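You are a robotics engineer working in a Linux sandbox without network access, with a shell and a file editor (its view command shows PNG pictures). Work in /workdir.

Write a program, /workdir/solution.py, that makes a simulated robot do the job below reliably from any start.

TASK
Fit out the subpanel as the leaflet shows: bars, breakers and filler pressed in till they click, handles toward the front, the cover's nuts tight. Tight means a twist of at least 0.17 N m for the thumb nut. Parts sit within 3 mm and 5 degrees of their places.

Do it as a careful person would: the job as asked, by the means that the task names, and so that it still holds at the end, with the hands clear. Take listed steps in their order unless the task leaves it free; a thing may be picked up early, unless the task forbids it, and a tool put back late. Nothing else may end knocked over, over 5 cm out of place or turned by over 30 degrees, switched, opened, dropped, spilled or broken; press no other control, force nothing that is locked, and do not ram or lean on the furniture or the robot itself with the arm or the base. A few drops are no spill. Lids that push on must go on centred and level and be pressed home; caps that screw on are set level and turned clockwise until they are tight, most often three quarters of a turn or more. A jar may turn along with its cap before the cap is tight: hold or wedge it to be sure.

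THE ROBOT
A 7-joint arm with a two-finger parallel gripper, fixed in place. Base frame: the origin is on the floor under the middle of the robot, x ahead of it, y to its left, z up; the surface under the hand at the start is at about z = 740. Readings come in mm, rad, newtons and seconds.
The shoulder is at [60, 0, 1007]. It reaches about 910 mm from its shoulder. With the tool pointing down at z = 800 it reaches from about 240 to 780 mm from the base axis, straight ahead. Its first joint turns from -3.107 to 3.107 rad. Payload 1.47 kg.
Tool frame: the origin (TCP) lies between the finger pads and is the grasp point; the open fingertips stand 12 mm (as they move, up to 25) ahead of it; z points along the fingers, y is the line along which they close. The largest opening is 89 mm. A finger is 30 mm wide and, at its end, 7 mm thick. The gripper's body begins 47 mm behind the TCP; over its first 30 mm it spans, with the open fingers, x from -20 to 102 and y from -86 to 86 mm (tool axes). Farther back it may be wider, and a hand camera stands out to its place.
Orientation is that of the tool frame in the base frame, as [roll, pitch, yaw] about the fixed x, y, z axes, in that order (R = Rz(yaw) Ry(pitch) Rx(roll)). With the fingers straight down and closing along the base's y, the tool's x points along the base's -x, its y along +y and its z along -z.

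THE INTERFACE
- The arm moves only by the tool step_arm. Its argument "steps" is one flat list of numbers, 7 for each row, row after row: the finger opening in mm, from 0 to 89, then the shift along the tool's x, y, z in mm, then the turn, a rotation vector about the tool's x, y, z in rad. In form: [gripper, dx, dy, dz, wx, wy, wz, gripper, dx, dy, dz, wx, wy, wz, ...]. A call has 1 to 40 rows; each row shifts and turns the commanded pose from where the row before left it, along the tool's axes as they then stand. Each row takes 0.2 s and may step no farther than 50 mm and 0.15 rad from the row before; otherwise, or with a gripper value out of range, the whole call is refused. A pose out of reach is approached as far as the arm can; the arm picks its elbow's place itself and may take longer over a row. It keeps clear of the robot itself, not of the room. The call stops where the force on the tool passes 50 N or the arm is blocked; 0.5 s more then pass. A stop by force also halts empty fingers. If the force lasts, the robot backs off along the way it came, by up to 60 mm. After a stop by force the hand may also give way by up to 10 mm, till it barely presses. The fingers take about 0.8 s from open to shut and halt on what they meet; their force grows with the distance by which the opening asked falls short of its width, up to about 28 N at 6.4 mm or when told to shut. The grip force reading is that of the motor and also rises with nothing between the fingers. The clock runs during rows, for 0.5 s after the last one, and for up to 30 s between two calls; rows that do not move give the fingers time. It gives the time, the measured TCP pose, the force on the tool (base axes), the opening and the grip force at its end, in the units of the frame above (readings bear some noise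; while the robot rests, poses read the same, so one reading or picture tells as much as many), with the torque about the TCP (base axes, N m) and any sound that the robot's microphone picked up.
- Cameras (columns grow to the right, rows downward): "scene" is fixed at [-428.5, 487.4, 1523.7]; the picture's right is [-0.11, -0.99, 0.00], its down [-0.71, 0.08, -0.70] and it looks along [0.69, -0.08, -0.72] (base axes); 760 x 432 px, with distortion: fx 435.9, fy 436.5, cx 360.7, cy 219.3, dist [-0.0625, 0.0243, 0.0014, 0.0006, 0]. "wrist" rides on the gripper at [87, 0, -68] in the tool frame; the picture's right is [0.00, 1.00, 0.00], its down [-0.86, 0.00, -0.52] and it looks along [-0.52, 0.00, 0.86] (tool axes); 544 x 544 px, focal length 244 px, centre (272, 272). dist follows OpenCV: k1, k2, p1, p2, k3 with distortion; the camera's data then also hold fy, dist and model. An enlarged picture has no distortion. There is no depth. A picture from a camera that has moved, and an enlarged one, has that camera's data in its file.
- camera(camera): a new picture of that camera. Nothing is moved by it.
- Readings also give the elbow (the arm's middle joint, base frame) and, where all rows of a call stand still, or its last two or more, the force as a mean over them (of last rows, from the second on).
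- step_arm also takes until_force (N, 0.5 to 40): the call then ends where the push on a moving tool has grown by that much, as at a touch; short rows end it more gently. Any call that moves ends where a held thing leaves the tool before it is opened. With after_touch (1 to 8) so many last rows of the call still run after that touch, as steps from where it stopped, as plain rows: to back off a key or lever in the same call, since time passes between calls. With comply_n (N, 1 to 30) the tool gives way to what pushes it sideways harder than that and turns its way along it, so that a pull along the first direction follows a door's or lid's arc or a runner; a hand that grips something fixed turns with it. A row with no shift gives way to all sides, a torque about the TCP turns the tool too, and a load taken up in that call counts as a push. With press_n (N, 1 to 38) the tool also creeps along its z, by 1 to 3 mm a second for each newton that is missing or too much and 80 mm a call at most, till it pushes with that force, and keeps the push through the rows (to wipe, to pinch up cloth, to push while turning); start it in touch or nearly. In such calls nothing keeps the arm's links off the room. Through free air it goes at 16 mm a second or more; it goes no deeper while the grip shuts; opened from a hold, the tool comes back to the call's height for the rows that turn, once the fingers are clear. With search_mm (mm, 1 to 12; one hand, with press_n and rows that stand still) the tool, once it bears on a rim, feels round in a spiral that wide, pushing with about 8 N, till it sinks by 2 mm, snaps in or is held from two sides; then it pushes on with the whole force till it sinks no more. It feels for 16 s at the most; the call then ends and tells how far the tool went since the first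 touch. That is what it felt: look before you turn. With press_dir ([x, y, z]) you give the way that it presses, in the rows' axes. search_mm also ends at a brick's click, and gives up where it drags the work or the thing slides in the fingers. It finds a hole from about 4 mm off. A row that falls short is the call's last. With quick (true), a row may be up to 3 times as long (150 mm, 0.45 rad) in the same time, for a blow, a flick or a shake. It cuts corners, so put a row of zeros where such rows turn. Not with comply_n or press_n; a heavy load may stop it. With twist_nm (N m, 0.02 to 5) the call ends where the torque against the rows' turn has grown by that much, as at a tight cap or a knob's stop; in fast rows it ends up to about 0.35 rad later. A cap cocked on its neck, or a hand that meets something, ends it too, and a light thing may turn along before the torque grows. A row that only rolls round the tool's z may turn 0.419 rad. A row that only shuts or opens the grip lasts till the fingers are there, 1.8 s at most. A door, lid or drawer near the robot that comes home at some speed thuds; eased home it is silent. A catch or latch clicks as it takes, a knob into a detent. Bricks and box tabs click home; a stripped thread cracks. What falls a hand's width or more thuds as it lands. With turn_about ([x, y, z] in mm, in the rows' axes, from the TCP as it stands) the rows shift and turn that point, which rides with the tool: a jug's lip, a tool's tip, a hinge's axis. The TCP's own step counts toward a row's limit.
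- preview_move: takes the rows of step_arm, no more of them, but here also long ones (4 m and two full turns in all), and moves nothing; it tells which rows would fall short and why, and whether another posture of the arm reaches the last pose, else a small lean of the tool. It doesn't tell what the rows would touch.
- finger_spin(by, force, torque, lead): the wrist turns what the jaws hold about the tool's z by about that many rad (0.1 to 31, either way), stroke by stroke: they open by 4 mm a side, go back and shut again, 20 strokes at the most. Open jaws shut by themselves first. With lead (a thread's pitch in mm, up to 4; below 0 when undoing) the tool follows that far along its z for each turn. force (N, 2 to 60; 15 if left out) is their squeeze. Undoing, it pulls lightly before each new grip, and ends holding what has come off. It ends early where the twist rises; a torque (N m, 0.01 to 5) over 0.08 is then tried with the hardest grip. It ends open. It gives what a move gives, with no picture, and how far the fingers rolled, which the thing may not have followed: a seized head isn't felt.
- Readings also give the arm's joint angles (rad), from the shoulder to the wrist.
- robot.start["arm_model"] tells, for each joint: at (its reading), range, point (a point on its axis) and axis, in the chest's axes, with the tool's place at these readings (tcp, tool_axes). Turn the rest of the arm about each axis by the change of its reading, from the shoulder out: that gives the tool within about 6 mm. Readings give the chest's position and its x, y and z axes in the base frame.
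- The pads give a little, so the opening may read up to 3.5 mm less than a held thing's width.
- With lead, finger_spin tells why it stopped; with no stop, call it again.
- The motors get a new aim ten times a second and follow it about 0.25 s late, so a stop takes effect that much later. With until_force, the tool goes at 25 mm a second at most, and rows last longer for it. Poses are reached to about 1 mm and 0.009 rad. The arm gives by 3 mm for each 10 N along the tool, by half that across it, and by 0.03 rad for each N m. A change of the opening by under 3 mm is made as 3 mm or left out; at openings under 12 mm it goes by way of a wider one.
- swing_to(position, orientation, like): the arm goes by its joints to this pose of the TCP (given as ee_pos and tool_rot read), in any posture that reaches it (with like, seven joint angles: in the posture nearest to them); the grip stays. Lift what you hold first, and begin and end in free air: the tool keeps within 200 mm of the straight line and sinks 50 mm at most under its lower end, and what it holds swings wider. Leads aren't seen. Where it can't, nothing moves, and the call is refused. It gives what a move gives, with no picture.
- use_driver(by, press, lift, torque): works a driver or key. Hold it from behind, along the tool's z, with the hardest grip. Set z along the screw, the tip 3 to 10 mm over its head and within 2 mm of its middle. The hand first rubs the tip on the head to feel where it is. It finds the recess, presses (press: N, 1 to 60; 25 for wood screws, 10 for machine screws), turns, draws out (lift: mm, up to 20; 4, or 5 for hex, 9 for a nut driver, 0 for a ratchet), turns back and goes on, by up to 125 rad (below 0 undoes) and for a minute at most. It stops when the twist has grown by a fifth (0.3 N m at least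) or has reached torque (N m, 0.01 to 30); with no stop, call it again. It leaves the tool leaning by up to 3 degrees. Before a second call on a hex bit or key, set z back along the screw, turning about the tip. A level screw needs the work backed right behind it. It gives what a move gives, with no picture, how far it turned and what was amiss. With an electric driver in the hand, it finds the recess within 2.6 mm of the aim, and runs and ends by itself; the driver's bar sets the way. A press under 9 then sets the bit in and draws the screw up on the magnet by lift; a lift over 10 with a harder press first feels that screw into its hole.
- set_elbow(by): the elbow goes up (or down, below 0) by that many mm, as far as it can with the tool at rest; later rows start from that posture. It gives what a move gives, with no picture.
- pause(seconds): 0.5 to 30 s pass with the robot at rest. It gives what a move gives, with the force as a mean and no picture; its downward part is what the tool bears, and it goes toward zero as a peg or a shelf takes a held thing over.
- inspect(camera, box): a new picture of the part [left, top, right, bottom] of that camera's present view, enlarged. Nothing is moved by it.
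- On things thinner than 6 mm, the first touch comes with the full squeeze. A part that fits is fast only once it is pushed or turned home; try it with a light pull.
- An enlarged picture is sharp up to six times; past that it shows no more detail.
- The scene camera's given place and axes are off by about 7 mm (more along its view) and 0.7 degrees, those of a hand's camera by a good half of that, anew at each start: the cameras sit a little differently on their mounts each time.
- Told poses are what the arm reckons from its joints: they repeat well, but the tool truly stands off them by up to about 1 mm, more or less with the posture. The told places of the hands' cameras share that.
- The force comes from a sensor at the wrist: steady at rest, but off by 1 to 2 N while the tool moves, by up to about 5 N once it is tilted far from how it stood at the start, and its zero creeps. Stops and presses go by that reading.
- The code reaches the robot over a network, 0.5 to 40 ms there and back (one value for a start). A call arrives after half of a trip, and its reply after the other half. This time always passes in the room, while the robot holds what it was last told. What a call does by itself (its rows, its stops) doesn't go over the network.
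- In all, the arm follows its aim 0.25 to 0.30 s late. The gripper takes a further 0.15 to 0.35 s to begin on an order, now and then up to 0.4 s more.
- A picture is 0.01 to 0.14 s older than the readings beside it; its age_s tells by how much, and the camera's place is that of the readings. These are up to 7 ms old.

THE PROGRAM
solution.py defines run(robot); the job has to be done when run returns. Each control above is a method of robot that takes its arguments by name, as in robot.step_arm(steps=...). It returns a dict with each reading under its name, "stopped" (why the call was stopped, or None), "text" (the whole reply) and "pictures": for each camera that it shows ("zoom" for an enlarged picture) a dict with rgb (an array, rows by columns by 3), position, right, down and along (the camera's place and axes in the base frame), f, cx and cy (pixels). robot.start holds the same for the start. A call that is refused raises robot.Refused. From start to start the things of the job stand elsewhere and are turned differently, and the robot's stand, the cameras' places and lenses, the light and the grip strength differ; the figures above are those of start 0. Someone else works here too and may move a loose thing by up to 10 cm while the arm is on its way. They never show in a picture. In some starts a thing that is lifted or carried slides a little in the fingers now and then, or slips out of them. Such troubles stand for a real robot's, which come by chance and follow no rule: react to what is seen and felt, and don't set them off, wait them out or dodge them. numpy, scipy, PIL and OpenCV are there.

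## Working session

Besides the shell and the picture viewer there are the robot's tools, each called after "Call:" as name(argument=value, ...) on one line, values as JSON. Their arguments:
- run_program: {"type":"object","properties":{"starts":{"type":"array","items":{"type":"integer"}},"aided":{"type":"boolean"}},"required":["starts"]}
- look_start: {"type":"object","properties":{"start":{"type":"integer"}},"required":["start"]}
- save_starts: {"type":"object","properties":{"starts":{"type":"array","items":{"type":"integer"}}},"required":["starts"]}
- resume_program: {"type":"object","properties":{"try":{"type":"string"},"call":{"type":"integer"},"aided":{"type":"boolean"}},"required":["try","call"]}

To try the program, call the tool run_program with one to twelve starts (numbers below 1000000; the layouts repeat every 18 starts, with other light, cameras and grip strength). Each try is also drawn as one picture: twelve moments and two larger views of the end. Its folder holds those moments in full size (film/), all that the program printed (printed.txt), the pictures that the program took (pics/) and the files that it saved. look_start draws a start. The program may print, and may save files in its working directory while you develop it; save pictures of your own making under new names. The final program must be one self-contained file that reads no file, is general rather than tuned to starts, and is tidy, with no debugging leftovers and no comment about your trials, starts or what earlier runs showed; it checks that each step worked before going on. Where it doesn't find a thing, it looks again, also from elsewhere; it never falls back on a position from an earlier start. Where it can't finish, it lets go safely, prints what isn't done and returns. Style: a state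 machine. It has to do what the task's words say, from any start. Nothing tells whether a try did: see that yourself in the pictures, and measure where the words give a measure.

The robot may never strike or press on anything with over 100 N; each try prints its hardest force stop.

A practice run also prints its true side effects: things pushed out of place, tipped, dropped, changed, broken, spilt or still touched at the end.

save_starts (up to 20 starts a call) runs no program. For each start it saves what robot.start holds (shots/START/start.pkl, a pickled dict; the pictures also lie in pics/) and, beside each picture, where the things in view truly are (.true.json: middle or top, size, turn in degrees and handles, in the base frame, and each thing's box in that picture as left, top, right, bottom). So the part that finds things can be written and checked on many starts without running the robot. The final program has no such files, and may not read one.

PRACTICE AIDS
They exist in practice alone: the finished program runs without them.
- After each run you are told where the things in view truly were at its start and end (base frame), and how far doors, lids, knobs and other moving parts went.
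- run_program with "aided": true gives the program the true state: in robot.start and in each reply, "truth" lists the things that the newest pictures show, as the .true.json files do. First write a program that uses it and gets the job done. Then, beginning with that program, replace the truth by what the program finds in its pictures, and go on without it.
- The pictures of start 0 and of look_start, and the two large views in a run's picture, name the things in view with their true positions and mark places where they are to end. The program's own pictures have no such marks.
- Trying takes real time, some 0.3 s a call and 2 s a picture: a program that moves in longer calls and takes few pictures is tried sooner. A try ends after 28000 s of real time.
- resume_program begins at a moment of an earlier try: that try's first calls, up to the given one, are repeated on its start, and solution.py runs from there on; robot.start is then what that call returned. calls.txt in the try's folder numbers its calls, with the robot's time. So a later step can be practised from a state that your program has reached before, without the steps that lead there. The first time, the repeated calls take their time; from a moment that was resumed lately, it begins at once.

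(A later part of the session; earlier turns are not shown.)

Call:
run_program(starts=[9,1])

```text
start 9: the program ran to its end; ended at 1281 s after 670 calls; force stops 0; side effects: none; picture: runs/015_start9/film.png
truly, at the start (base frame, mm): panel cover middle [617.0, 410.0, 769.0], turned 12.0 degrees; terminal bar middle [445.0, 208.0, 745.0], turned 45.0 degrees; terminal bar middle [472.0, 56.0, 745.0], turned -87.0 degrees; double breaker middle [729.0, -232.0, 774.0], turned -98.0 degrees; arc fault breaker middle [594.0, -55.0, 774.0], turned -88.0 degrees; single breaker middle [748.0, -140.0, 774.0], turned -92.0 degrees; ground fault breaker middle [579.0, -249.0, 774.0], turned -64.0 degrees; single breaker middle [610.0, -130.0, 774.0], turned -59.0 degrees; arc fault breaker middle [745.0, -49.0, 774.0], turned -106.0 degrees; filler plate middle [445.0, -176.0, 750.0], turned -14.0 degrees; thumb nut middle [464.0, -27.0, 747.0], turned -73.0 degrees; thumb nut middle [532.0, -177.0, 747.0], turned -155.0 degrees
truly, at the end (base frame, mm): panel cover middle [631.0, 150.0, 821.0], turned -90.0 degrees; double breaker middle [656.0, 226.0, 796.0], turned -90.0 degrees; arc fault breaker middle [656.0, 189.0, 796.0], turned -90.0 degrees; single breaker middle [656.0, 112.0, 796.0], turned -91.0 degrees; ground fault breaker middle [656.0, 138.0, 796.0], turned -90.0 degrees; single breaker middle [656.0, 163.0, 796.0], turned -90.0 degrees; arc fault breaker middle [656.0, 87.0, 796.0], turned -90.0 degrees; filler plate middle [656.0, 60.0, 817.0], turned 90.0 degrees; thumb nut middle [620.0, 273.0, 819.0], turned 6.0 degrees; thumb nut middle [620.0, 27.0, 819.0], turned -176.0 degrees; subpanel leaflet middle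 [921.0, 251.0, 873.0], turned -93.0 degrees
 plan thumb nut final from [ 176.4  -165.37    7.42] lean [0, 0] 24
[569]   hover [-0.36 -0.77 -0.01] 0.77 82 [-0.11 -0.08  0.04  2.42  0.    0.8   1.29]
[579]   take [0.77 0.2  0.83] [ 1.59 -7.    2.09] 24.7 [-0.4 -0.1  0. ] [-0.1   0.17  0.03  2.49 -0.03  0.49  1.32]
[584]   held [ -5.32   5.55 -19.21] 0.71 64 24.7 [ 0.44  0.54  0.02  1.38 -0.01  1.22 -0.06]
[590]   line [-0.31 -0.52 18.41] [ 1.68  5.11 -3.29]
[591]   bears [-1.01  0.18  6.31] [-0.6  0.1  0. ] 0
[592]   spin 3.8031833894121974 [-0.5  0.3 -0.1] 37.6 None [ 0.79  0.67 -0.43  1.5   0.3   1.03  2.9 ]
[593]   spin 1.6034946364533198 [-0.3  0.3 -0.4] 37.2 None [ 0.76  0.67 -0.41  1.5   0.29  1.03  2.91]
[594]   spin 1.2052628247325856 [-0.5  0.3 -0.7] 37.6 the twist at the wrist rose to the torque asked for [ 0.28  0.65  0.23  1.5  -0.16  1.01 -0.31]
[597] Done: left thumb nut
[604] study thumb nut True [ 0.15 -0.02 -0.03] 0.63 [0.9]
[604] plan thumb nut final from [327.4  -97.46   7.04] lean [0, 0] 24
[607]   hover [-0.23 -0.27  0.  ] 0.76 82 [-0.36  0.23  0.    2.05 -0.    0.87 -0.26]
[616]   take [ 0.1  -0.59  0.19] [ 3.59 -0.    2.75] 24.7 [-0.3  0.5 -0.7] [-0.36  0.42 -0.    2.11 -0.    0.62 -0.26]
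[621]   held [ -5.54   5.13 -21.06] 0.58 63 24.7 [ 0.04  0.32  0.01  1.69 -0.    1.13  0.05]
[627]   line [-0.52 -0.17 17.55] [1.59 0.01 0.33]
[628]   bears [-0.05  1.03  5.55] [-0.2  0.8 -0.1] 0
[629]   spin 3.1456304624309723 [-0.3  0.3 -0.5] 38.0 None [ 0.73  0.58 -0.8   1.8   0.49  0.97  3.06]
[630]   spin 1.4491840978668051 [-0.3  0.5 -0.4] 38.0 None [ 0.72  0.57 -0.78  1.81  0.5   0.95  3.06]
[631]   spin 0.9475885926309502 [-0.3  0.5 -0.6] 37.2 the twist at the wrist rose to the torque asked for [ 0.27  0.44 -0.25  1.83  0.15  0.88  0.67]
[634] Done: right thumb nut
[641] study filler plate True [-0.1  -0.21 -0.66] 0.61 [0.9]
[641] plan filler plate final from [ 326.18 -184.76    9.31] lean [0, 0] 6
[644]   hover [ 0.11  0.38 -0.08] 0.74 127 [-0.25 -0.03 -0.18  2.35 -0.    0.82  1.39]
[653]   take [ 0.5  -0.55 -0.94] [-5.59 -2.01 -4.97] 6.1 [-0.2  0.4 -0.6] [-0.25  0.2  -0.17  2.43  0.07  0.51  1.34]
[658]   held [-1.57  1.59 14.85] 0.83 36 6.1 [ 0.09  0.46  0.01  1.5  -0.01  1.19  0.11]
[664]   line [ 0.41 -0.67 18.82] [ 0.01 -0.41  2.33]
[665]   bears [0.47 1.11 2.22] [-0.2  0.3 -0.7] 0
[666]   press 22 1 [-1.01  0.43 36.66] [-12.6  -3.1  22. ] 6.1
[667]   eased [-1.01  0.43 36.66] [ 0.8 -1.6  1.3]
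[670] Done: filler in slot 8
[670] The subpanel is fitted out.
cpu 20 calls 671 pics 92

start 1: the program ran to its end; ended at 1284 s after 664 calls; force stops 0; side effects: none; picture: runs/015_start1/film.png
truly, at the start (base frame, mm): panel cover middle [450.0, 295.0, 769.0], turned -180.0 degrees; terminal bar middle [297.0, 58.0, 745.0], turned 139.0 degrees; terminal bar middle [301.0, -91.0, 745.0], turned -19.0 degrees; double breaker middle [578.0, -372.0, 774.0], turned -68.0 degrees; arc fault breaker middle [392.0, -185.0, 774.0], turned -93.0 degrees; single breaker middle [462.0, -240.0, 774.0], turned -93.0 degrees; ground fault breaker middle [308.0, -377.0, 752.0], turned -45.0 degrees; single breaker middle [448.0, -318.0, 774.0], turned -90.0 degrees; arc fault breaker middle [581.0, -220.0, 752.0], turned -121.0 degrees; filler plate middle [474.0, -452.0, 750.0], turned -29.0 degrees; thumb nut middle [279.0, -208.0, 747.0], turned -79.0 degrees; thumb nut middle [288.0, -149.0, 747.0], turned -155.0 degrees
truly, at the end (base frame, mm): panel cover middle [480.0, 0.0, 821.0], turned -90.0 degrees; double breaker middle [506.0, 76.0, 796.0], turned -90.0 degrees; arc fault breaker middle [506.0, 38.0, 796.0], turned -90.0 degrees; single breaker middle [506.0, 13.0, 796.0], turned -90.0 degrees; ground fault breaker middle [506.0, -12.0, 796.0], turned -91.0 degrees; single breaker middle [506.0, -38.0, 796.0], turned -90.0 degrees; arc fault breaker middle [506.0, -63.0, 796.0], turned -90.0 degrees; filler plate middle [507.0, -90.0, 817.0], turned 90.0 degrees; thumb nut middle [470.0, -123.0, 819.0], turned -84.0 degrees; thumb nut middle [470.0, 123.0, 819.0], turned -115.0 degrees; subpanel leaflet middle [737.0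, 148.0, 873.0], turned -97.0 degrees
562] plan thumb nut final from [ 149.34 -193.11    7.09] lean [0, 0] 24
[565]   hover [0.64 0.63 0.  ] 0.76 84 [-0.57 -0.57 -0.01  2.85 -0.01  0.86  0.08]
[574]   take [-0.42  0.01 -0.25] [-3.59  2.   -1.86] 24.8 [-0.6  0.1 -0.1] [-0.56 -0.2  -0.03  2.94 -0.    0.4   0.07]
[579]   held [ -6.04   6.32 -24.54] 0.75 68 24.8 [ 0.27 -0.11  0.02  2.23  0.01  1.02 -0.24]
[585]   line [ 0.28  0.01 17.3 ] [-6.57  6.03 -6.58]
[586]   bears [-0.3  -0.53  5.99] [-0.3 -1.3 -0.1] 0
[587]   spin 4.300624272652044 [-0.2 -0.1 -0.5] 37.5 None [0.23 0.04 0.06 2.37 0.   0.72 2.57]
[588]   spin 2.297915017033347 [-0.8  0.1 -0.4] 37.5 None [ 0.21  0.04  0.08  2.37 -0.02  0.72  2.58]
[589]   spin 1.3968533399189482 [-0.9 -0.3  0. ] 37.5 the twist at the wrist rose to the torque asked for [ 0.13  0.04  0.16  2.38 -0.02  0.71 -0.55]
[592] Done: left thumb nut
[599] study thumb nut True [-0.01  0.38 -0.28] 0.49 [0.93]
[599] plan thumb nut final from [ 208.84 -202.3     6.52] lean [0, 0] 24
[602]   hover [0.6  0.59 0.01] 0.75 84 [-0.74 -0.44 -0.02  2.76 -0.01  0.82  0.13]
[612]   take [-0.58  0.25 -0.49] [-1.59 -0.   -0.57] 24.8 [-0.3  0.1  0. ] [-0.73 -0.1  -0.03  2.84 -0.    0.4   0.13]
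[617]   held [ -5.68   5.68 -29.69] 0.73 66 24.8 [-0.32 -0.11  0.03  2.23  0.    1.02  0.23]
[625]   line [-0.18 -1.44 18.34] [-4.59  2.01 -3.41]
[626]   bears [-0.62  0.53  5.33] [-0.4  0.1  0.1] 0
[627]   spin 2.9332619001595504 [-0.3 -0.4 -0.4] 38.0 None [-0.11  0.05 -0.19  2.36  0.01  0.73  2.67]
[628]   spin 1.0303545615685152 [-0.4 -0.2 -0.5] 38.0 None [-0.07  0.06 -0.23  2.35  0.02  0.75  2.66]
[629]   spin 0.6455504240888104 [-0.4  0.3 -0.6] 37.5 the twist at the wrist rose to the torque asked for [-0.16  0.06 -0.13  2.35  0.01  0.74 -0.13]
[632] Done: right thumb nut
[639] study filler plate True [-0.71  0.37 -0.43] 0.46 [0.91]
[639] plan filler plate final from [453.23  -7.98   8.97] lean [0, 0] 6
[642]   hover [ 0.56 -0.36 -0.13] 0.59 126 [-0.85  0.57  0.02  1.52 -0.01  1.06  1.25]
[651]   take [-0.31 -0.42  0.25] [-3.59 -2.   -1.61] 6.0 [-0.6  0.3 -0.2] [-0.83  0.71 -0.    1.59  0.    0.83  1.25]
[656]   held [-1.57  1.04 38.74] 0.73 38 6.0 [-0.29 -0.02  0.09  2.13  0.    1.03 -0.2 ]
[658]   line [-0.25  0.   17.84] [-1.02  7.59  6.97]
[659]   bears [ 0.53 -0.08  2.64] [-0.5  0.  -0.4] 0
[660]   press 22 1 [-1.16  0.24 37.76] [-13.4   0.3  20.5] 6.0
[661]   eased [-1.16  0.34 37.76] [-1.7 -2.3  0.1]
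[664] Done: filler in slot 8
[664] The subpanel is fitted out.
cpu 17 calls 665 pics 88
```

```bash
cd /workdir; ls; wc -l src/*.py; cat build.sh; cat runs/015_start9/printed.txt | head -200
```

```text
__pycache__
build.sh
dev
pics
runs
shots
solution.py
src
start0
  237 src/a_geom.py
  131 src/b_models.py
  301 src/c_vision.py
  168 src/d_arm.py
  238 src/e_scene.py
  314 src/f_plan.py
  383 src/g_job.py
 1772 total
#!/bin/bash
# build.sh [extra files]: concatenates the modules into solution.py
cd /workdir; cat src/[a-y]_*.py "$@" > solution.py; python -m py_compile solution.py && wc -l solution.py
[31] calibrated [630.06 150.02 740.04 -90.02] [-2.48 -6.87 -1.79] 0.5809592296232845 9
[59] survey 9 2 12 of 12
[66] study terminal bar False [-0.13  0.05 -0.16] 0.65 [0.96, 0.03]
[66] plan terminal bar [ 487.13 -142.53    5.  ] from [  94.66 -158.84    4.87] lean [0, 0] 16
[69]   hover [0.33 0.08 0.01] 0.76 156 [ 0.27 -0.04 -0.13  2.4  -0.01  0.78 -1.49]
[73]   take [-0.18 -0.49  0.35] [ 1.59  4.   -1.12] 17.9 [-0.5 -0.3  0.6] [ 0.26  0.21 -0.12  2.45  0.04  0.48 -1.52]
[78]   held [ 1.   -0.35  6.99] 0.59 111 17.9 [-0.68  0.34  0.    1.91 -0.    0.89 -2.61]
[80]   set down 0.2796047070747818 [-0.3 -0.3  0. ] [-0.69  0.52  0.01  1.95 -0.01  0.67 -2.62]
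[91] study terminal bar False [-0.87 -0.26 -0.42] 0.65 [0.97, 0.03]
[91] plan terminal bar [ 490. -150.    0.] from [ 490.26 -150.87    4.58] lean [-60, 12] 80
[94]   hover [0.57 0.14 0.05] 0.79 183 [-1.06  0.38  0.05  2.12  1.35  1.04 -2.38]
[98]   take [ 0.25 -0.46  0.33] [0.22 2.17 6.02] 80.2 [-1.  -0.4 -1. ] [-1.06  0.63  0.06  2.05  1.45  0.99 -2.6 ]
[103]   held [ 0.5  -0.52 48.28] 0.77 132 80.2 [-0.57  0.22 -0.07  2.16 -0.19  0.59 -2.42]
[105]   set down 1.282831376437798 [ 0.3 -0.3 -0.4] [-0.61  0.44 -0.05  2.19 -0.29  0.34 -2.33]
[116] study terminal bar True [-1.07  2.86  1.45] 0.77 [0.99, 0.5]
[116] plan terminal bar final from [ 487.14 -151.07    9.45] lean [0, 0] 10
[119]   hover [ 0.04 -0.09  0.01] 0.88 129 [-0.69  0.32  0.02  1.91 -0.01  0.91 -1.03]
[128]   take [ 0.02 -0.14  0.24] [ 3.59 -0.01  3.66] 9.9 [-0.4 -0.1 -0.1] [-0.69  0.5   0.01  1.97 -0.01  0.67 -1.04]
[133]   held [ 0.98 -0.22 -3.76] 0.78 65 9.9 [ 0.36  0.34  0.03  1.83 -0.01  0.98 -1.18]
[135]   line [ 0.25 -0.14 17.96] [-0.59 -1.99  0.53]
[136]   bears [-0.01 -0.34  3.56] [-0.6 -0.2  0.4] 0
[137]   press 22 0 [ 0.36 -0.52 34.76] [-9.9 -3.7 21. ] 9.9
[138]   press 29 1 [ 0.06 -0.32 33.86] [-14.8  -6.3  27.7] 9.9
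[139]   eased [ 0.06 -0.22 33.86] [-0.3 -0.2 -0.1]
[142] Done: left terminal bar
[149] study terminal bar False [-0.14  0.24 -0.63] 0.69 [0.97, 0.03]
[149] plan terminal bar [ -56.72 -175.66    5.  ] from [ -57.33 -184.1     4.33] lean [0, 0] 16
[152]   hover [ 0.22 -0.07  0.05] 0.72 156 [ 0.43  0.04  0.06  2.31 -0.    0.79  2.86]
[157]   take [ 0.04 -0.19  0.31] [ 1.61 -7.   -5.63] 17.9 [-0.2  0.1  0. ] [ 0.5   0.27 -0.01  2.36  0.    0.52  2.86]
[162]   held [ 1.03 -0.8   6.57] 0.56 113 17.9 [ 0.35  0.04  0.12  2.3   0.    0.81 -2.09]
[164]   set down -0.421021690217799 [-0.3  0.1  0.1] [ 0.45  0.27  0.02  2.36  0.01  0.52 -2.12]
[175] study terminal bar False [-0.18 -0.27 -0.41] 0.67 [0.96, 0.03]
[175] plan terminal bar [ -50. -180.    0.] from [ -49.73 -180.18    4.59] lean [-50, 22] 80
[178]   hover [-0.11  0.23  0.05] 0.78 148 [ 0.35 -0.11 -0.01  2.66  1.87  0.51 -2.37]
[187]   take [ 0.34  0.43 -0.19] [ 0.83 -1.34  0.63] 80.2 [-0.7 -0.9 -0.1] [ 0.33  0.24 -0.03  2.58  2.19  0.67 -2.8 ]
[192]   held [ 1.02 -0.17 -1.83] 0.75 132 80.2 [ 0.92 -0.17 -0.49  2.71 -0.29  0.2  -2.93]
[194]   set down 1.3597008660631218 [-0.4 -0.5 -0.3] [ 2.25 -0.62 -1.98  2.53 -1.73  0.42 -1.87]
[205] study terminal bar True [-2.89 -1.37  1.6 ] 0.76 [0.99, 0.5]
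[205] plan terminal bar final from [ -48.63 -182.89    9.6 ] lean [0, 0] 10
[208]   hover [-0.15  0.02  0.01] 0.85 129 [ 0.41  0.01  0.07  2.32 -0.    0.81 -1.57]
[212]   take [-0.04 -0.1   0.49] [ 0.41 -0.    3.22] 9.9 [-0.3 -0.2 -0.2] [ 0.46  0.24  0.01  2.38 -0.01  0.52 -1.57]
[217]   held [ 0.61  0.07 -7.8 ] 0.71 64 9.9 [ 0.2   0.24 -0.02  1.97  0.01  0.94 -1.4 ]
[224]   line [-0.44 -1.11 17.41] [-1.59  2.01 -6.46]
[225]   bears [-0.24 -0.21  3.81] [ 0.1 -0.1  0.1] 0
[226]   press 22 0 [ 0.06 -0.66 35.16] [-9.6 -1.5 22.2] 9.9
[227]   press 29 1 [ 0.16  0.04 34.46] [-13.   -2.1  28.1] 9.9
[228]   eased [ 0.16  0.14 34.46] [ 0.   0.  -0.1]
[231] Done: right terminal bar
[238] study double breaker True [ 0.37 -0.38  0.21] 0.57 [0.84, 0.45]
[238] plan double breaker [ 520. -120.    0.] from [382.95  99.21  33.35] lean [0, 0] 50
[241]   hover [-0.11  0.34 -0.5 ] 0.69 282 [-0.25  1.07 -0.23  0.69  0.2   1.39  2.87]
[246]   take [ 0.17 -0.05 -0.06] [ 3.58 -5.01  4.47] 50.5 [ 0.3 -0.4 -0.1] [-0.24  1.16 -0.22  0.82  0.22  1.18  2.85]
[251]   held [ -0.39   1.55 -43.06] 0.64 106 50.2 [-0.7   0.48  0.02  1.69 -0.01  0.99 -2.61]
[253]   set down -0.5558772400875114 [-0.2 -0.2 -2.8] [-0.71  0.63  0.02  1.75 -0.01  0.76 -2.61]
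[264] study double breaker True [-0.01  0.36  0.14] 0.66 [0.8, 0.46]
[264] plan double breaker final from [ 519.64 -120.01   33.64] lean [0, 0] 42
[267]   hover [ 0.75  0.21 -0.34] 0.64 324 [-0.71  0.42  0.03  1.65 -0.01  1.07 -1.03]
[273]   take [ 0.35 -0.54  0.28] [ 0.41 -1.    0.11] 42.2 [-0.7  0.6  0. ] [-0.71  0.56  0.02  1.74 -0.02  0.84 -1.04]
[278]   held [-1.24  1.34 -4.39] 0.66 226 42.2 [ 0.35  0.62  0.02  1.27 -0.01  1.25 -1.2 ]
[284]   line [-0.15  0.43 63.7 ] [ 1.6   3.   -3.47]
[290]   line [-0.88 -0.11 18.  ] [ 6.58 -5.01 -3.46]
[291]   bears [-0.15 -0.44  2.1 ] [-0.4  0.3 -1.9] 0
[292]   press 22 0 [ 0.01  0.52 73.66] [-8.8 -2.7 18.9] 42.2
[293]   press 29 1 [ 0.11 -0.48 72.56] [-16.5  -5.1  25.8] 42.2
[294]   eased [ 0.11 -0.48 72.56] [-1.7  1.9 -2.5]
[297] Done: double breaker in slot 1-2
[304] study arc fault breaker True [ 0.29 -0.19  0.24] 0.61 [0.1, 0.1, 0.82, 0.31, 0.41, 0.08]
[304] plan arc fault breaker final from [205.15 -35.24  33.07] lean [0, 0] 42
[307]   hover [-0.18  0.78 -0.2 ] 0.66 255 [-0.1   0.28 -0.02  1.85  0.01  1.01  1.41]
[312]   take [ 0.15 -0.23 -0.29] [-3.6  -4.    2.65] 42.2 [-0.1  0.  -0.2] [-0.09  0.43 -0.02  1.96  0.01  0.76  1.42]
[317]   held [  1.6    0.88 -33.35] 0.71 171 42.2 [ 0.3   0.56 -0.01  1.37  0.    1.21  1.87]
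[323]   line [-0.89  0.43 64.25] [-5.59 -5.01  0.09]
[326]   line [-0.05 -0.12 17.97] [ 0.59 -0.01 -1.87]
[327]   bears [-0.29 -0.02  1.78] [ 0.1  0.7 -0.2] 0
[328]   press 22 1 [ 3.61 -0.57 71.86] [-10.9  -2.   20.8] 42.2
[329]   eased [ 3.61 -0.67 71.96] [-1.7  2.  -1.6]
[332] Done: arc fault breaker in slot 3
[339] study arc fault breaker True [ 0.35 -0.42  0.31] 0.52 [0.09, 0.09, 0.82, 0.33, 0.4, 0.06]
[339] plan arc fault breaker final from [200.21 115.48  33.18] lean [0, 0] 42
[342]   hover [-0.    0.69 -0.21] 0.7 254 [-0.08  0.88  0.02  0.9  -0.02  1.36 -1.35]
[351]   take [0.49 0.03 0.12] [-4.59 -3.   -0.12] 42.2 [-0.1  0.1  0. ] [-0.09  0.95  0.03  1.06 -0.02  1.14 -1.35]
[356]   held [  0.44   0.61 -30.83] 0.79 174 42.2 [ 0.12  0.48  0.03  1.5  -0.01  1.17 -1.42]
[362]   line [-0.11  0.21 63.57] [ 0.59 -1.   -1.47]
[368]   line [-0.01  0.21 17.77] [ 0.59 -1.   -3.47]
[369]   bears [-0.61 -0.24  1.97] [-0.5  0.2  0. ] 0
[370]   press 22 1 [ 0.21 -0.24 72.36] [-10.7  -1.2  20.5] 42.2
[371]   eased [ 0.31 -0.34 72.36] [ 1.1  0.8 -0.3]
[374] Done: arc fault breaker in slot 7
[381] study single breaker True [ 0.33 -0.36 -0.49] 0.59 [0.87, 0.47, 0.23, 0.48, 0.22, 0.24]
[381] plan single breaker final from [280.36 -19.44  33.19] lean [0, 0] 42
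[384]   hover [-0.14 -0.03 -0.27] 0.7 236 [-0.2   0.38 -0.04  1.71  0.02  1.05  0.79]
[393]   take [ 0.87 -0.07 -0.04] [ 1.59  2.   -0.7 ] 42.2 [0.1 0.4 0.2] [-0.2   0.52 -0.04  1.81  0.03  0.82  0.77]
[398]   held [-1.5   0.49 -7.01] 0.68 145 42.2 [ 0.27  0.53 -0.02  1.42  0.01  1.19  1.82]
[404]   line [-0.04  0.46 64.61] [-5.61 -3.98 -6.87]
[410]   line [ 0.27 -0.08 17.9 ] [-1.59 -4.    2.13]
[411]   bears [ 0.22 -0.44  6.71] [-0.9 -2.9 -0.6] 0
[412]   search [-1.18 -0.64  1.52] [ 0.8 -0.2 -0.4] 0 stopped in row 2: it sank and bears again, or is held from two sides; the commanded pose is now the measured one
[413]   press 22 1 [ 4.31 -0.76 71.96] [-8.9 -3.4 21.5] 42.2
[414]   eased [ 4.31 -0.86 71.96] [ 3.5 -0.2  0. ]
[417] Done: single breaker in slot 4
[424] study ground fault breaker True [-0.06 -0.36 -0.2 ] 0.48 [0.05, 0.05, 0.41, 0.14, 0.75, 0.26]
[424] plan ground fault breaker final from [399.13 -51.04  33.22] lean [0, 0] 42
[427]   hover [ 0.    0.26 -0.21] 0.54 255 [-0.45  0.41 -0.    1.66  0.    1.08  0.66]
[432]   take [0.1  0.41 0.37] [1.6  2.   3.09] 42.2 [0.  0.4 0.1] [-0.44  0.55 -0.01  1.76  0.01  0.84  0.65]
[437]   held [ 0.28 -0.   -9.22] 0.59 168 42.2 [0.22 0.51 0.   1.45 0.01 1.19 1.79]
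[439]   line [-0.01  0.   63.82] [-3.59  3.01 -2.86]
[445]   line [-0.34 -0.31 17.92] [-4.6   1.99  5.14]
[446]   bears [0.24 0.2  7.78] [-1.   0.1 -0.2] 0
[447]   search [ 0.04 -0.1   1.63] [0.  0.1 0.4] 0 stopped in row 2: it sank and bears again, or is held from two sides; the commanded pose is now the measured one
[448]   press 22 1 [ 4.51 -0.05 72.46] [-12.4  -1.7  21.1] 42.2
[449]   eased [ 4.51 -0.15 72.46] [-1.2  2.4 -1.9]
[452] Done: ground fault breaker in slot 5
[459] study single breaker True [ 0.64 -0.03  0.12] 0.59 [0.86, 0.46, 0.16, 0.57, 0.14, 0.3]
[459] plan single breaker [ 460. -120.    0.] from [291.02 118.2   33.37] lean [0, 0] 25
[462]   hover [-0.4   0.17 -0.24] 0.74 179 [-0.08  1.02 -0.28  0.8   0.24  1.35  2.89]
[471]   take [0.06 0.63 0.05] [-1.59  0.    5.61] 24.7 [-0.1  0.5  0. ] [-0.07  1.1  -0.27  0.93  0.27  1.14  2.86]
[476]   held [-0.46  0.84  2.78] 0.75 64 24.7 [-0.61  0.36  0.01  1.86 -0.01  0.93 -2.61]
[478]   set down -0.2617018017629107 [-0.3  0.4  0.4] [-0.62  0.53  0.02  1.92 -0.02  0.69 -2.61]
[489] study single breaker True [0.28 0.34 0.07] 0.73 [0.83, 0.45, 0.23, 0.49, 0.19, 0.21]
[489] plan single breaker final from [ 459.66 -119.72   33.57] lean [0, 0] 42
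[492]   hover [ 0.37 -0.13 -0.26] 0.61 234 [-0.61  0.3   0.01  1.82 -0.    1.02 -1.05]
[499]   take [-0.14  0.41  0.07] [-1.59  1.   -3.65] 42.2 [-0.4  0.1 -0.1] [-0.61  0.45  0.    1.91 -0.    0.78 -1.05]
[504]   held [ -0.69   1.27 -15.71] 0.77 158 42.2 [ 0.17  0.5   0.02  1.47 -0.01  1.18 -1.38]
[510]   line [ 0.23 -0.49 64.01] [3.59 3.   0.53]
[512]   line [ 0.16  0.1  18.01] [-3.59 -3.    0.52]
[513]   bears [-0.47 -0.06  9.11] [-1.2  0.3 -0.3] 0
[523]   push bears 1.9966508720121965
[524]   press 22 1 [-0.19 10.36 83.26] [-8.5 -1.9 21.7] 0.0
[525]   eased [-0.19 10.16 83.36] [0.4 0.3 0.4]
[526] Done: single breaker in slot 6
[533] study panel cover True [-0.18  0.17  0.89] 0.57 [0.7, 0.31]
[533] plan panel cover final from [-259.92  -12.9    28.44] lean [0, 0] 8
[536]   hover [-0.16 -0.51 -0.68] 0.76 480 [ 0.57  0.84  0.02  1.04 -0.02  1.27  0.38]
[543]   take [ 0.21  0.19 -0.63] [ 3.59 -0.    0.66] 8.0 [-0.3  0.4 -0.3] [ 0.57  0.93  0.02  1.16 -0.02  1.04  0.38]
[548]   held [0.67 1.02 1.52] 0.56 280 8.0 [ 0.28  0.3  -0.01  1.73  0.01  1.1   1.84]
[554]   line [-0.61 -0.67 17.2 ] [-0.41 -5.    0.13]
[555]   bears [-0.3   0.91 -0.69] [-1.2  0.2 -3.4] 0
[556]   cover -0.6881333602023005 [-0.9  0.  -0.5]
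[559] Done: cover
[566] study thumb nut True [0.07 0.51 0.03] 0.63 [0.95]
[566] plan thumb nut final from [ 176.4  -165.37    7.42] lean [0, 0] 24
[569]   hover [-0.36 -0.77 -0.01] 0.77 82 [-0.11 -0.08  0.04  2.42  0.    0.8   1.29]
[579]   take [0.77 0.2  0.83] [ 1.59 -7.    2.09] 24.7 [-0.4 -0.1  0. ] [-0.1   0.17  0.03  2.49 -0.03  0.49  1.32]
[584]   held [ -5.32   5.55 -19.21] 0.71 64 24.7 [ 0.44  0.54  0.02  1.38 -0.01  1.22 -0.06]
[590]   line [-0.31 -0.52 18.41] [ 1.68  5.11 -3.29]
[591]   bears [-1.01  0.18  6.31] [-0.6  0.1  0. ] 0
[592]   spin 3.8031833894121974 [-0.5  0.3 -0.1] 37.6 None [ 0.79  0.67 -0.43  1.5   0.3   1.03  2.9 ]
[593]   spin 1.6034946364533198 [-0.3  0.3 -0.4] 37.2 None [ 0.76  0.67 -0.41  1.5   0.29  1.03  2.91]
[594]   spin 1.2052628247325856 [-0.5  0.3 -0.7] 37.6 the twist at the wrist rose to the torque asked for [ 0.28  0.65  0.23  1.5  -0.16  1.01 -0.31]
[597] Done: left thumb nut
[604] study thumb nut True [ 0.15 -0.02 -0.03] 0.63 [0.9]
[604] plan thumb nut final from [327.4  -97.46   7.04] lean [0, 0] 24
[607]   hover [-0.23 -0.27  0.  ] 0.76 82 [-0.36  0.23  0.    2.05 -0.    0.87 -0.26]
[616]   take [ 0.1  -0.59  0.19] [ 3.59 -0.    2.75] 24.7 [-0.3  0.5 -0.7] [-0.36  0.42 -0.    2.11 -0.    0.62 -0.26]
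[621]   held [ -5.54   5.13 -21.06] 0.58 63 24.7 [ 0.04  0.32  0.01  1.69 -0.    1.13  0.05]
[627]   line [-0.52 -0.17 17.55] [1.59 0.01 0.33]
[628]   bears [-0.05  1.03  5.55] [-0.2  0.8 -0.1] 0
[629]   spin 3.1456304624309723 [-0.3  0.3 -0.5] 38.0 None [ 0.73  0.58 -0.8   1.8   0.49  0.97  3.06]
[630]   spin 1.4491840978668051 [-0.3  0.5 -0.4] 38.0 None [ 0.72  0.57 -0.78  1.81  0.5   0.95  3.06]
[631]   spin 0.9475885926309502 [-0.3  0.5 -0.6] 37.2 the twist at the wrist rose to the torque asked for [ 0.27  0.44 -0.25  1.83  0.15  0.88  0.67]
[634] Done: right thumb nut
[641] study filler plate True [-0.1  -0.21 -0.66] 0.61 [0.9]
[641] plan filler plate final from [ 326.18 -184.76    9.31] lean [0, 0] 6
[644]   hover [ 0.11  0.38 -0.08] 0.74 127 [-0.25 -0.03 -0.18  2.35 -0.    0.82  1.39]
[653]   take [ 0.5  -0.55 -0.94] [-5.59 -2.01 -4.97] 6.1 [-0.2  0.4 -0.6] [-0.25  0.2  -0.17  2.43  0.07  0.51  1.34]
[658]   held [-1.57  1.59 14.85] 0.83 36 6.1 [ 0.09  0.46  0.01  1.5  -0.01  1.19  0.11]
[664]   line [ 0.41 -0.67 18.82] [ 0.01 -0.41  2.33]
[665]   bears [0.47 1.11 2.22] [-0.2  0.3 -0.7] 0
[666]   press 22 1 [-1.01  0.43 36.66] [-12.6  -3.1  22. ] 6.1
[667]   eased [-1.01  0.43 36.66] [ 0.8 -1.6  1.3]
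[670] Done: filler in slot 8
[670] The subpanel is fitted out.
cpu 20 calls 671 pics 92
```

```bash
cd /workdir; cat src/g_job.py
```

```text
# ---------------------------------------------------------------- the job

SURVEY_POINTS = ((-330, 0), (-130, -160), (120, -160), (330, -160), (500, -110),
                 (480, 80), (330, 30), (190, 70), (-100, 90))
MOST_SETBACKS, MOST_MOVES = 8, 12
MOST_SETBACKS, MOST_MOVES = 2, 6  #dbg


class Job:
    """The state machine. Each state does one step, checks it, and returns the next state."""

    def __init__(self, robot):
        self.arm = Arm(robot)
        self.room = Room(self.arm.kinematics)
        self.todo = list(TASKS)
        self.panel = self.planner = self.thing = self.move = None
        self.held = None            # the pose of the thing in the fingers, in the tool's frame
        self.setbacks = self.moves = 0

    def run(self):
        state = self.find_box
        while state:
            try:
                state = state()
            except Setback as setback:
                print(f'Setback in {state.__name__}: {setback}')
                self.setbacks += 1
                state = self.recover if self.setbacks <= MOST_SETBACKS else self.give_up

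    @property
    def task(self):
        return self.todo[0]

    @property
    def how(self):
        return HANDLING[self.task.kind]

    # ---- moving and looking

    def travel(self, T, joints=None):
        """Swings through free air to T."""
        arm, kinematics = self.arm, self.arm.kinematics
        joints = kinematics.solve(T) if joints is None else joints
        if joints is None:
            raise Setback('a pose is out of reach')
        load = None if self.held is None else (self.move.thing.shape, self.held)
        solids = self.room.solids(self.move.thing if load else None)
        for _ in range(2):
            start = arm.joints
            for vias in self.room.routes(start, joints, arm.opening, load, solids):
                try:
                    for via in vias:
                        arm.swing(kinematics.chain(via)[0], via)
                    return arm.swing(T, joints)
                except NoWay:
                    print('  swing refused')  #dbg
                    if arm.joints is not start:
                        break
        raise NoWay('there is no clear way for the arm')

    def view(self, target, distance, sight=-EZ, points=None):
        """A list with a picture of the target; an empty one if the camera can't get there."""
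        for T, joints in itertools.islice(self.room.viewpoints(target, distance, sight), 0, 15, 3):
            try:
                self.travel(T, joints)
            except NoWay:
                continue
            return [self.arm.look(points)]
        return []

    def rise(self, height=LIFT):
        self.arm.settle(moved(self.arm.tool, EZ * height), within=5)

    def gripping(self):
        return self.arm.grip == 0 and -4.5 < self.arm.opening - self.move.width < 3

    def check_grip(self):
        if not self.gripping():
            raise Setback(f'the {self.move.thing.kind} is not in the fingers as it should be')

    # ---- states: getting to know the bench

    def find_box(self):
        arm = self.arm
        arm.jaws(OPEN)
        foot = arm.kinematics.shoulder * (1, 1, 0) + EZ * BENCH_Z
        ahead = heading(arm.tool[:3, 3] - foot) / 2
        for swivel in (0, 0.7, -0.7, 1.4, -1.4):
            for view in self.view(foot + level(ahead + swivel) * 480, 510):
                rough, score = spot_box(view)
                if score > 0.6:
                    self.panel = rough
                    return self.calibrate
        raise Setback('the box is not in sight')

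    def calibrate(self):
        """Measures the box, and with it how the camera sits on the hand."""
        arm, room = self.arm, self.room
        room.fixed, room.boards = [(BOX, self.panel)], [(board_shape(1100), self.panel @ shift(-550, 135))]
        frame = apply(self.panel, block(both(150), both(104), (15, RIM_Z)).corners)
        views = self.view(self.panel[:3, 3], 340, points=frame)
        rough = fit_resting(BOX, self.panel, views, reach=14, lift=10)[0]
        for target, distance, side, lean in (
                ((0, 0, 30), 300, 0, 0), ((0, 0, 30), 320, -45, 0), ((0, 0, 0), 260, 0, -CAMERA_PITCH),
                ((170, -30, 0), 350, 90, -CAMERA_PITCH), ((-170, -30, 0), 350, 90, -CAMERA_PITCH),
                ((0, 0, 0), 260, 180, -CAMERA_PITCH), ((0, 0, 30), 300, 180, 0), ((0, 0, 30), 320, -135, 0)):
            T = aiming(apply(rough, target), distance, rough[:3, :3] @ level(side * DEG), lean)
            joints = room.posture(T, OPEN, room.solids())
            if joints is not None:
                self.travel(T, joints)
                views.append(arm.look(frame))
        panel, mount, misfit = calibrate(rough, views)
        print('calibrated', xyt(panel), mount[:3, 3], misfit, len(views))  #dbg
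        if misfit > 1.5:
            raise Setback('the views of the box do not agree')
        self.panel, arm.mount = panel, mount
        room.fixed, room.floor = [(BOX, panel)], panel[2, 3]
        self.planner = Planner(room, panel)
        return self.survey

    def survey(self):
        """Finds the parts that are still to be fitted. A repeated survey looks from other places."""
        room = self.room
        self.arm.jaws(OPEN)
        aside = level(2.4 * self.setbacks) * 35 * bool(self.setbacks)
        views = [view for x, y in SURVEY_POINTS
                 for view in self.view(apply(self.panel, aside + (x, y, 0)), 400 - 30 * (self.setbacks % 3))]
        bench = BenchMap(self.panel, views)
        room.boards = bench.boards()
        room.loose = find_things(bench, [task.kind for task in self.todo], room.fixed + room.boards)
        room.stand = room.stand or [(STAND, moved(thing.pose, -EZ * COVER_STAND))
                                    for thing in room.loose if thing.kind == 'panel cover']
        self.planner.clearings = bench.clearings(room.loose)
        print('survey', len(views), len(room.boards), len(room.loose), 'of', len(self.todo))  #dbg
        return self.choose

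    def choose(self):
        if not self.todo:
            return self.finish
        things = [thing for thing in self.room.loose if thing.kind == self.task.kind]
        if not things:
            raise Setback(f'no {self.task.kind} is in sight')
        self.thing = min(things, key=lambda thing: (
            not thing.upright, np.linalg.norm(thing.middle - self.arm.kinematics.shoulder)))
        return self.study

    def study(self):
        """Makes sure of what the chosen thing is, how it lies and what stands round it."""
        thing, room = self.thing, self.room
        self.arm.jaws(OPEN)
        across = thing.pose[:3, 1 if thing.upright else 2]
        distance = 200 + thing.shape.radius
        views = [view for s in both(1) for view in self.view(thing.middle, distance, unit(0.6 * s * across - EZ))]
        found, fit = identify(thing, family(thing.kind), views, room.solids(thing))
        print('study', found.kind, found.upright, found.middle - thing.middle, round(fit.support, 2), [round(float((screw_match if 'bar' in thing.kind else paint_match)(Thing(k, t.pose), views, room.solids(thing))), 2) for k in family(thing.kind) for t in twins(found)])  #dbg
        if not confirmed(found, fit, views, room.solids(thing)):
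            raise Setback(f'the {thing.kind} is not where it was')
        thing.kind, thing.pose = found.kind, found.pose
        for other in room.loose:
            if other is not thing and np.linalg.norm(other.middle - thing.middle) < 180:
                if has_gone(other, views, room.solids(other)):
                    raise Setback(f'the {other.kind} is not where it was')
        return self.plan if thing.kind == self.task.kind else self.choose

    def plan(self):
        self.moves += 1
        self.move = self.planner.plan(self.thing, self.task) if self.moves <= MOST_MOVES else None
        if self.move is None:
            raise Setback(f'there is no way to take the {self.thing.kind}')
        m = self.move; print('plan', m.thing.kind, 'final' if m.rest is None else apply(inverse(self.panel), m.rest[:3, 3]), 'from', apply(inverse(self.panel), m.thing.middle), 'lean', [round(np.degrees(np.arcsin(-(T @ m.hold)[2, 0]))) for T in (m.thing.pose, m.goal)], round(m.width))  #dbg
        return self.approach

    # ---- states: moving a thing

    def approach(self):
        """Goes above the thing and takes a last look at it."""
        arm, move, thing = self.arm, self.move, self.move.thing
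        others = self.room.solids(thing)
        hand = thing.pose @ move.hold
        self.travel(moved(hand, EZ * LIFT), self.room.posture(hand, move.opening, [], LIFT))
        views = [arm.look(surroundings(thing))]
        T, fit = fit_resting(*thing.solid, views, near(thing.middle, others, 130), 3.0)
        print('  hover', apply(T, thing.shape.middle) - thing.middle, round(fit.support, 2), round(fit.seen), arm.joints)  #dbg
        if not confirmed(Thing(thing.kind, T), fit, views, others):
            raise Setback(f'the {thing.kind} is not where it was')
        thing.pose = moved(thing.pose, T[:3, 3] - thing.pose[:3, 3]) if thing.kind == 'thumb nut' else T
        return self.take

    def take(self):
        arm, move, thing = self.arm, self.move, self.move.thing
        hand = thing.pose @ move.hold
        arm.jaws(move.opening)
        arm.settle(moved(hand, EZ * LIFT), within=1)
        if arm.sink(moved(hand, EZ * 12), 8, 6):
            raise Setback(f'the hand met something on its way to the {thing.kind}')
        arm.settle(moved(hand, EZ * 12), within=0.5)
        arm.sink(hand, 3, 6)
        if arm.off(hand) > 3:
            raise Setback(f'the hand met something at the {thing.kind}')
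        arm.jaws(0)
        error = inverse(arm.tool) @ thing.pose @ move.hold
        print('  take', error[:3, 3], rotation_vector(error) * 1e3, arm.opening, arm.force, arm.joints)  #dbg
        self.check_grip()
        self.held = slipped((error[0, 3], error[2, 3], rotation_vector(error)[1])) @ inverse(move.hold)
        arm.line(moved(arm.tool, EZ * 10), 4)
        self.rise(LIFT - 10)
        return self.carry

    def carry(self):
        """Brings the thing above its goal and measures how it sits in the fingers."""
        arm, move = self.arm, self.move
        self.check_grip()
        hand = move.goal @ inverse(self.held)
        self.travel(moved(hand, EZ * LIFT), self.room.posture(move.goal @ move.hold, move.opening, [], LIFT))
        self.check_grip()
        view = arm.look(surroundings(Thing(move.thing.kind, arm.tool @ self.held)))
        slip, fit = fit_held(move.thing.shape, self.held, view)
        print('  held', slip * (1, 1, 1e3), round(fit.support, 2), round(fit.seen), arm.opening, arm.joints)  #dbg
        return self.lower if move.rest is None else self.set_down

    def set_down(self):
        arm, move = self.arm, self.move
        hand = move.goal @ inverse(self.held)
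        arm.settle(moved(hand, EZ * LIFT), within=1)
        if not arm.sink(moved(hand, EZ * 12), 8, 5):
            arm.sink(moved(hand, -EZ * 6), 1.5, 2.5)
        height = arm.tool[2, 3] - hand[2, 3]
        print('  set down', height, arm.force, arm.joints)  #dbg
        self.check_grip()
        if height > 8:
            raise Setback(f'something is in the way of the {move.thing.kind}')
        arm.jaws(move.opening)
        arm.stay(3)
        move.thing.pose, self.held = move.rest, None
        arm.line(moved(arm.tool, EZ * 10), 4)
        self.rise(LIFT - 10)
        return self.study

    # ---- states: fitting a part

    def height(self):
        """How far the held part is above its seat."""
        return (self.arm.tool @ self.held - self.move.goal)[2, 3]

    def lower(self):
        """Lowers the part in line with its seat till it bears."""
        arm, task = self.arm, self.task
        hand, foot = self.move.goal @ inverse(self.held), self.held[:3, 3]
        arm.settle(moved(hand, EZ * LIFT), foot, 1)
        arm.clicks = 0
        for height in (64, 18) if 'breaker' in task.kind else (18,):
            if arm.sink(moved(hand, EZ * height), 8, 5):
                break
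            arm.settle(moved(hand, EZ * height), foot)
            print('  line', (inverse(self.move.goal) @ arm.tool @ self.held)[:3, 3], rotation_vector(inverse(self.move.goal) @ arm.tool @ self.held) * 1e3)  #dbg
        else:
            arm.sink(moved(hand, -EZ * 4), 2)
        print('  bears', (inverse(self.move.goal) @ arm.tool @ self.held)[:3, 3], arm.force, arm.clicks)  #dbg
        bears = NOSE_Z - self.how.tips[2] if task.hemmed_in else self.how.bears
        if self.height() > bears + 2.5:
            arm.press(10, 2, search_mm=4)
            print('  search', (inverse(self.move.goal) @ arm.tool @ self.held)[:3, 3], arm.force, arm.clicks, arm.stopped)  #dbg
        self.check_grip()
        if self.height() > bears + 2.5:
            raise Setback(f'the {task.name} does not go in')
        if task.hemmed_in:
            return self.push
        return {'panel cover': self.rest_cover, 'thumb nut': self.screw}.get(task.kind, self.click)

    def press_home(self):
        """Presses ever harder till there is a click, and eases off. Tells whether it clicked."""
        arm = self.arm
        for force in (22, 29, 37):
            arm.press(force)
            print('  press', force, arm.clicks, apply(inverse(self.move.goal), arm.tool[:3, 3]), arm.force, arm.opening)  #dbg
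            if arm.clicks:
                break
        arm.press(1.5, 5)
        print('  eased', apply(inverse(self.move.goal), arm.tool[:3, 3]), arm.force)  #dbg
        return arm.clicks > 0

    def click(self):
        if self.press_home():
            return self.let_go
        if self.how.top is None:
            raise Setback(f'the {self.task.name} did not click')
        return self.push

    def push(self):
        """Lets go of a part that sits in its place and presses on its top with shut fingers."""
        arm, goal = self.arm, self.move.goal
        self.release()
        arm.jaws(0)
        side = self.panel[:3, 0 if self.task.kind == 'terminal bar' else 1]
        hand = pinch(apply(goal, self.how.top), side, 0)
        self.travel(moved(hand, EZ * LIFT))
        if not arm.sink(moved(hand, EZ * 16), 8, 5):
            arm.settle(moved(hand, EZ * 16), within=0.5)
            arm.sink(moved(hand, -EZ * 4), 2)
        print('  push bears', arm.tool[2, 3] - hand[2, 3])  #dbg
        clicked = arm.tool[2, 3] - hand[2, 3] < 12 and self.press_home()
        self.rise()
        if not clicked:
            raise Setback(f'the {self.task.name} did not click')
        return self.tick_off

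    def rest_cover(self):
        self.arm.press(3)
        print('  cover', self.height(), self.arm.force)  #dbg
        if self.height() > 3:
            raise Setback('the cover does not lie on the box')
        return self.let_go

    def screw(self):
        """Runs the nut down its stud till the twist shows that it is tight."""
        arm = self.arm
        for _ in range(5):
            arm.call('finger_spin', by=20, force=20, torque=0.3, lead=1.0)
            print('  spin', self.height(), arm.force, arm.opening, arm.stopped, arm.joints)  #dbg
            if arm.stopped:
                break
        if 'torque' not in str(arm.stopped) or self.height() > 3:
            raise Setback(f'the {self.task.name} did not come tight')
        return self.let_go

    def release(self):
        self.arm.jaws(self.how.release)
        self.held = None
        self.arm.line(moved(self.arm.tool, EZ * 15), 5)
        self.rise(LIFT - 15)

    def let_go(self):
        self.release()
        return self.tick_off

    def tick_off(self):
        self.room.loose.remove(self.thing)
        self.room.fixed.append((self.thing.shape, self.move.goal))
        print(f'Done: {self.todo.pop(0).name}')
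        self.setbacks = self.moves = 0
        return self.choose

    # ---- states: when things go wrong, and the end

    def back_off(self):
        """Takes the hand straight up out of the work, and notes whether it still holds its thing."""
        arm = self.arm
        arm.stay(2)
        if self.held is not None and not self.gripping():
            self.held = None
        if self.held is None and 3 < arm.opening and arm.grip == 0:
            arm.jaws(arm.opening + 6)
        height = self.room.floor + 200 - arm.tool[2, 3]
        if height > 0:
            arm.line(moved(arm.tool, EZ * height), 8, until_force=12)

    def recover(self):
        """Puts a held thing back where it was taken; with empty fingers, looks over the bench anew."""
        self.back_off()
        if self.held is not None:
            self.move = replace(self.move, goal=self.move.thing.pose, rest=self.move.thing.pose)
            return self.carry
        return self.survey if self.planner else self.find_box

    def give_up(self):
        try:
            self.back_off()
            if self.held is not None:
                self.recover()
                self.carry()
                self.set_down()
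        except Setback as setback:
            print(f'Setback in letting go: {setback}')
        print('Not done: ' + ', '.join(task.name for task in self.todo))

    def finish(self):
        print('The subpanel is fitted out.')


def run(robot):
    Job(robot).run()
```

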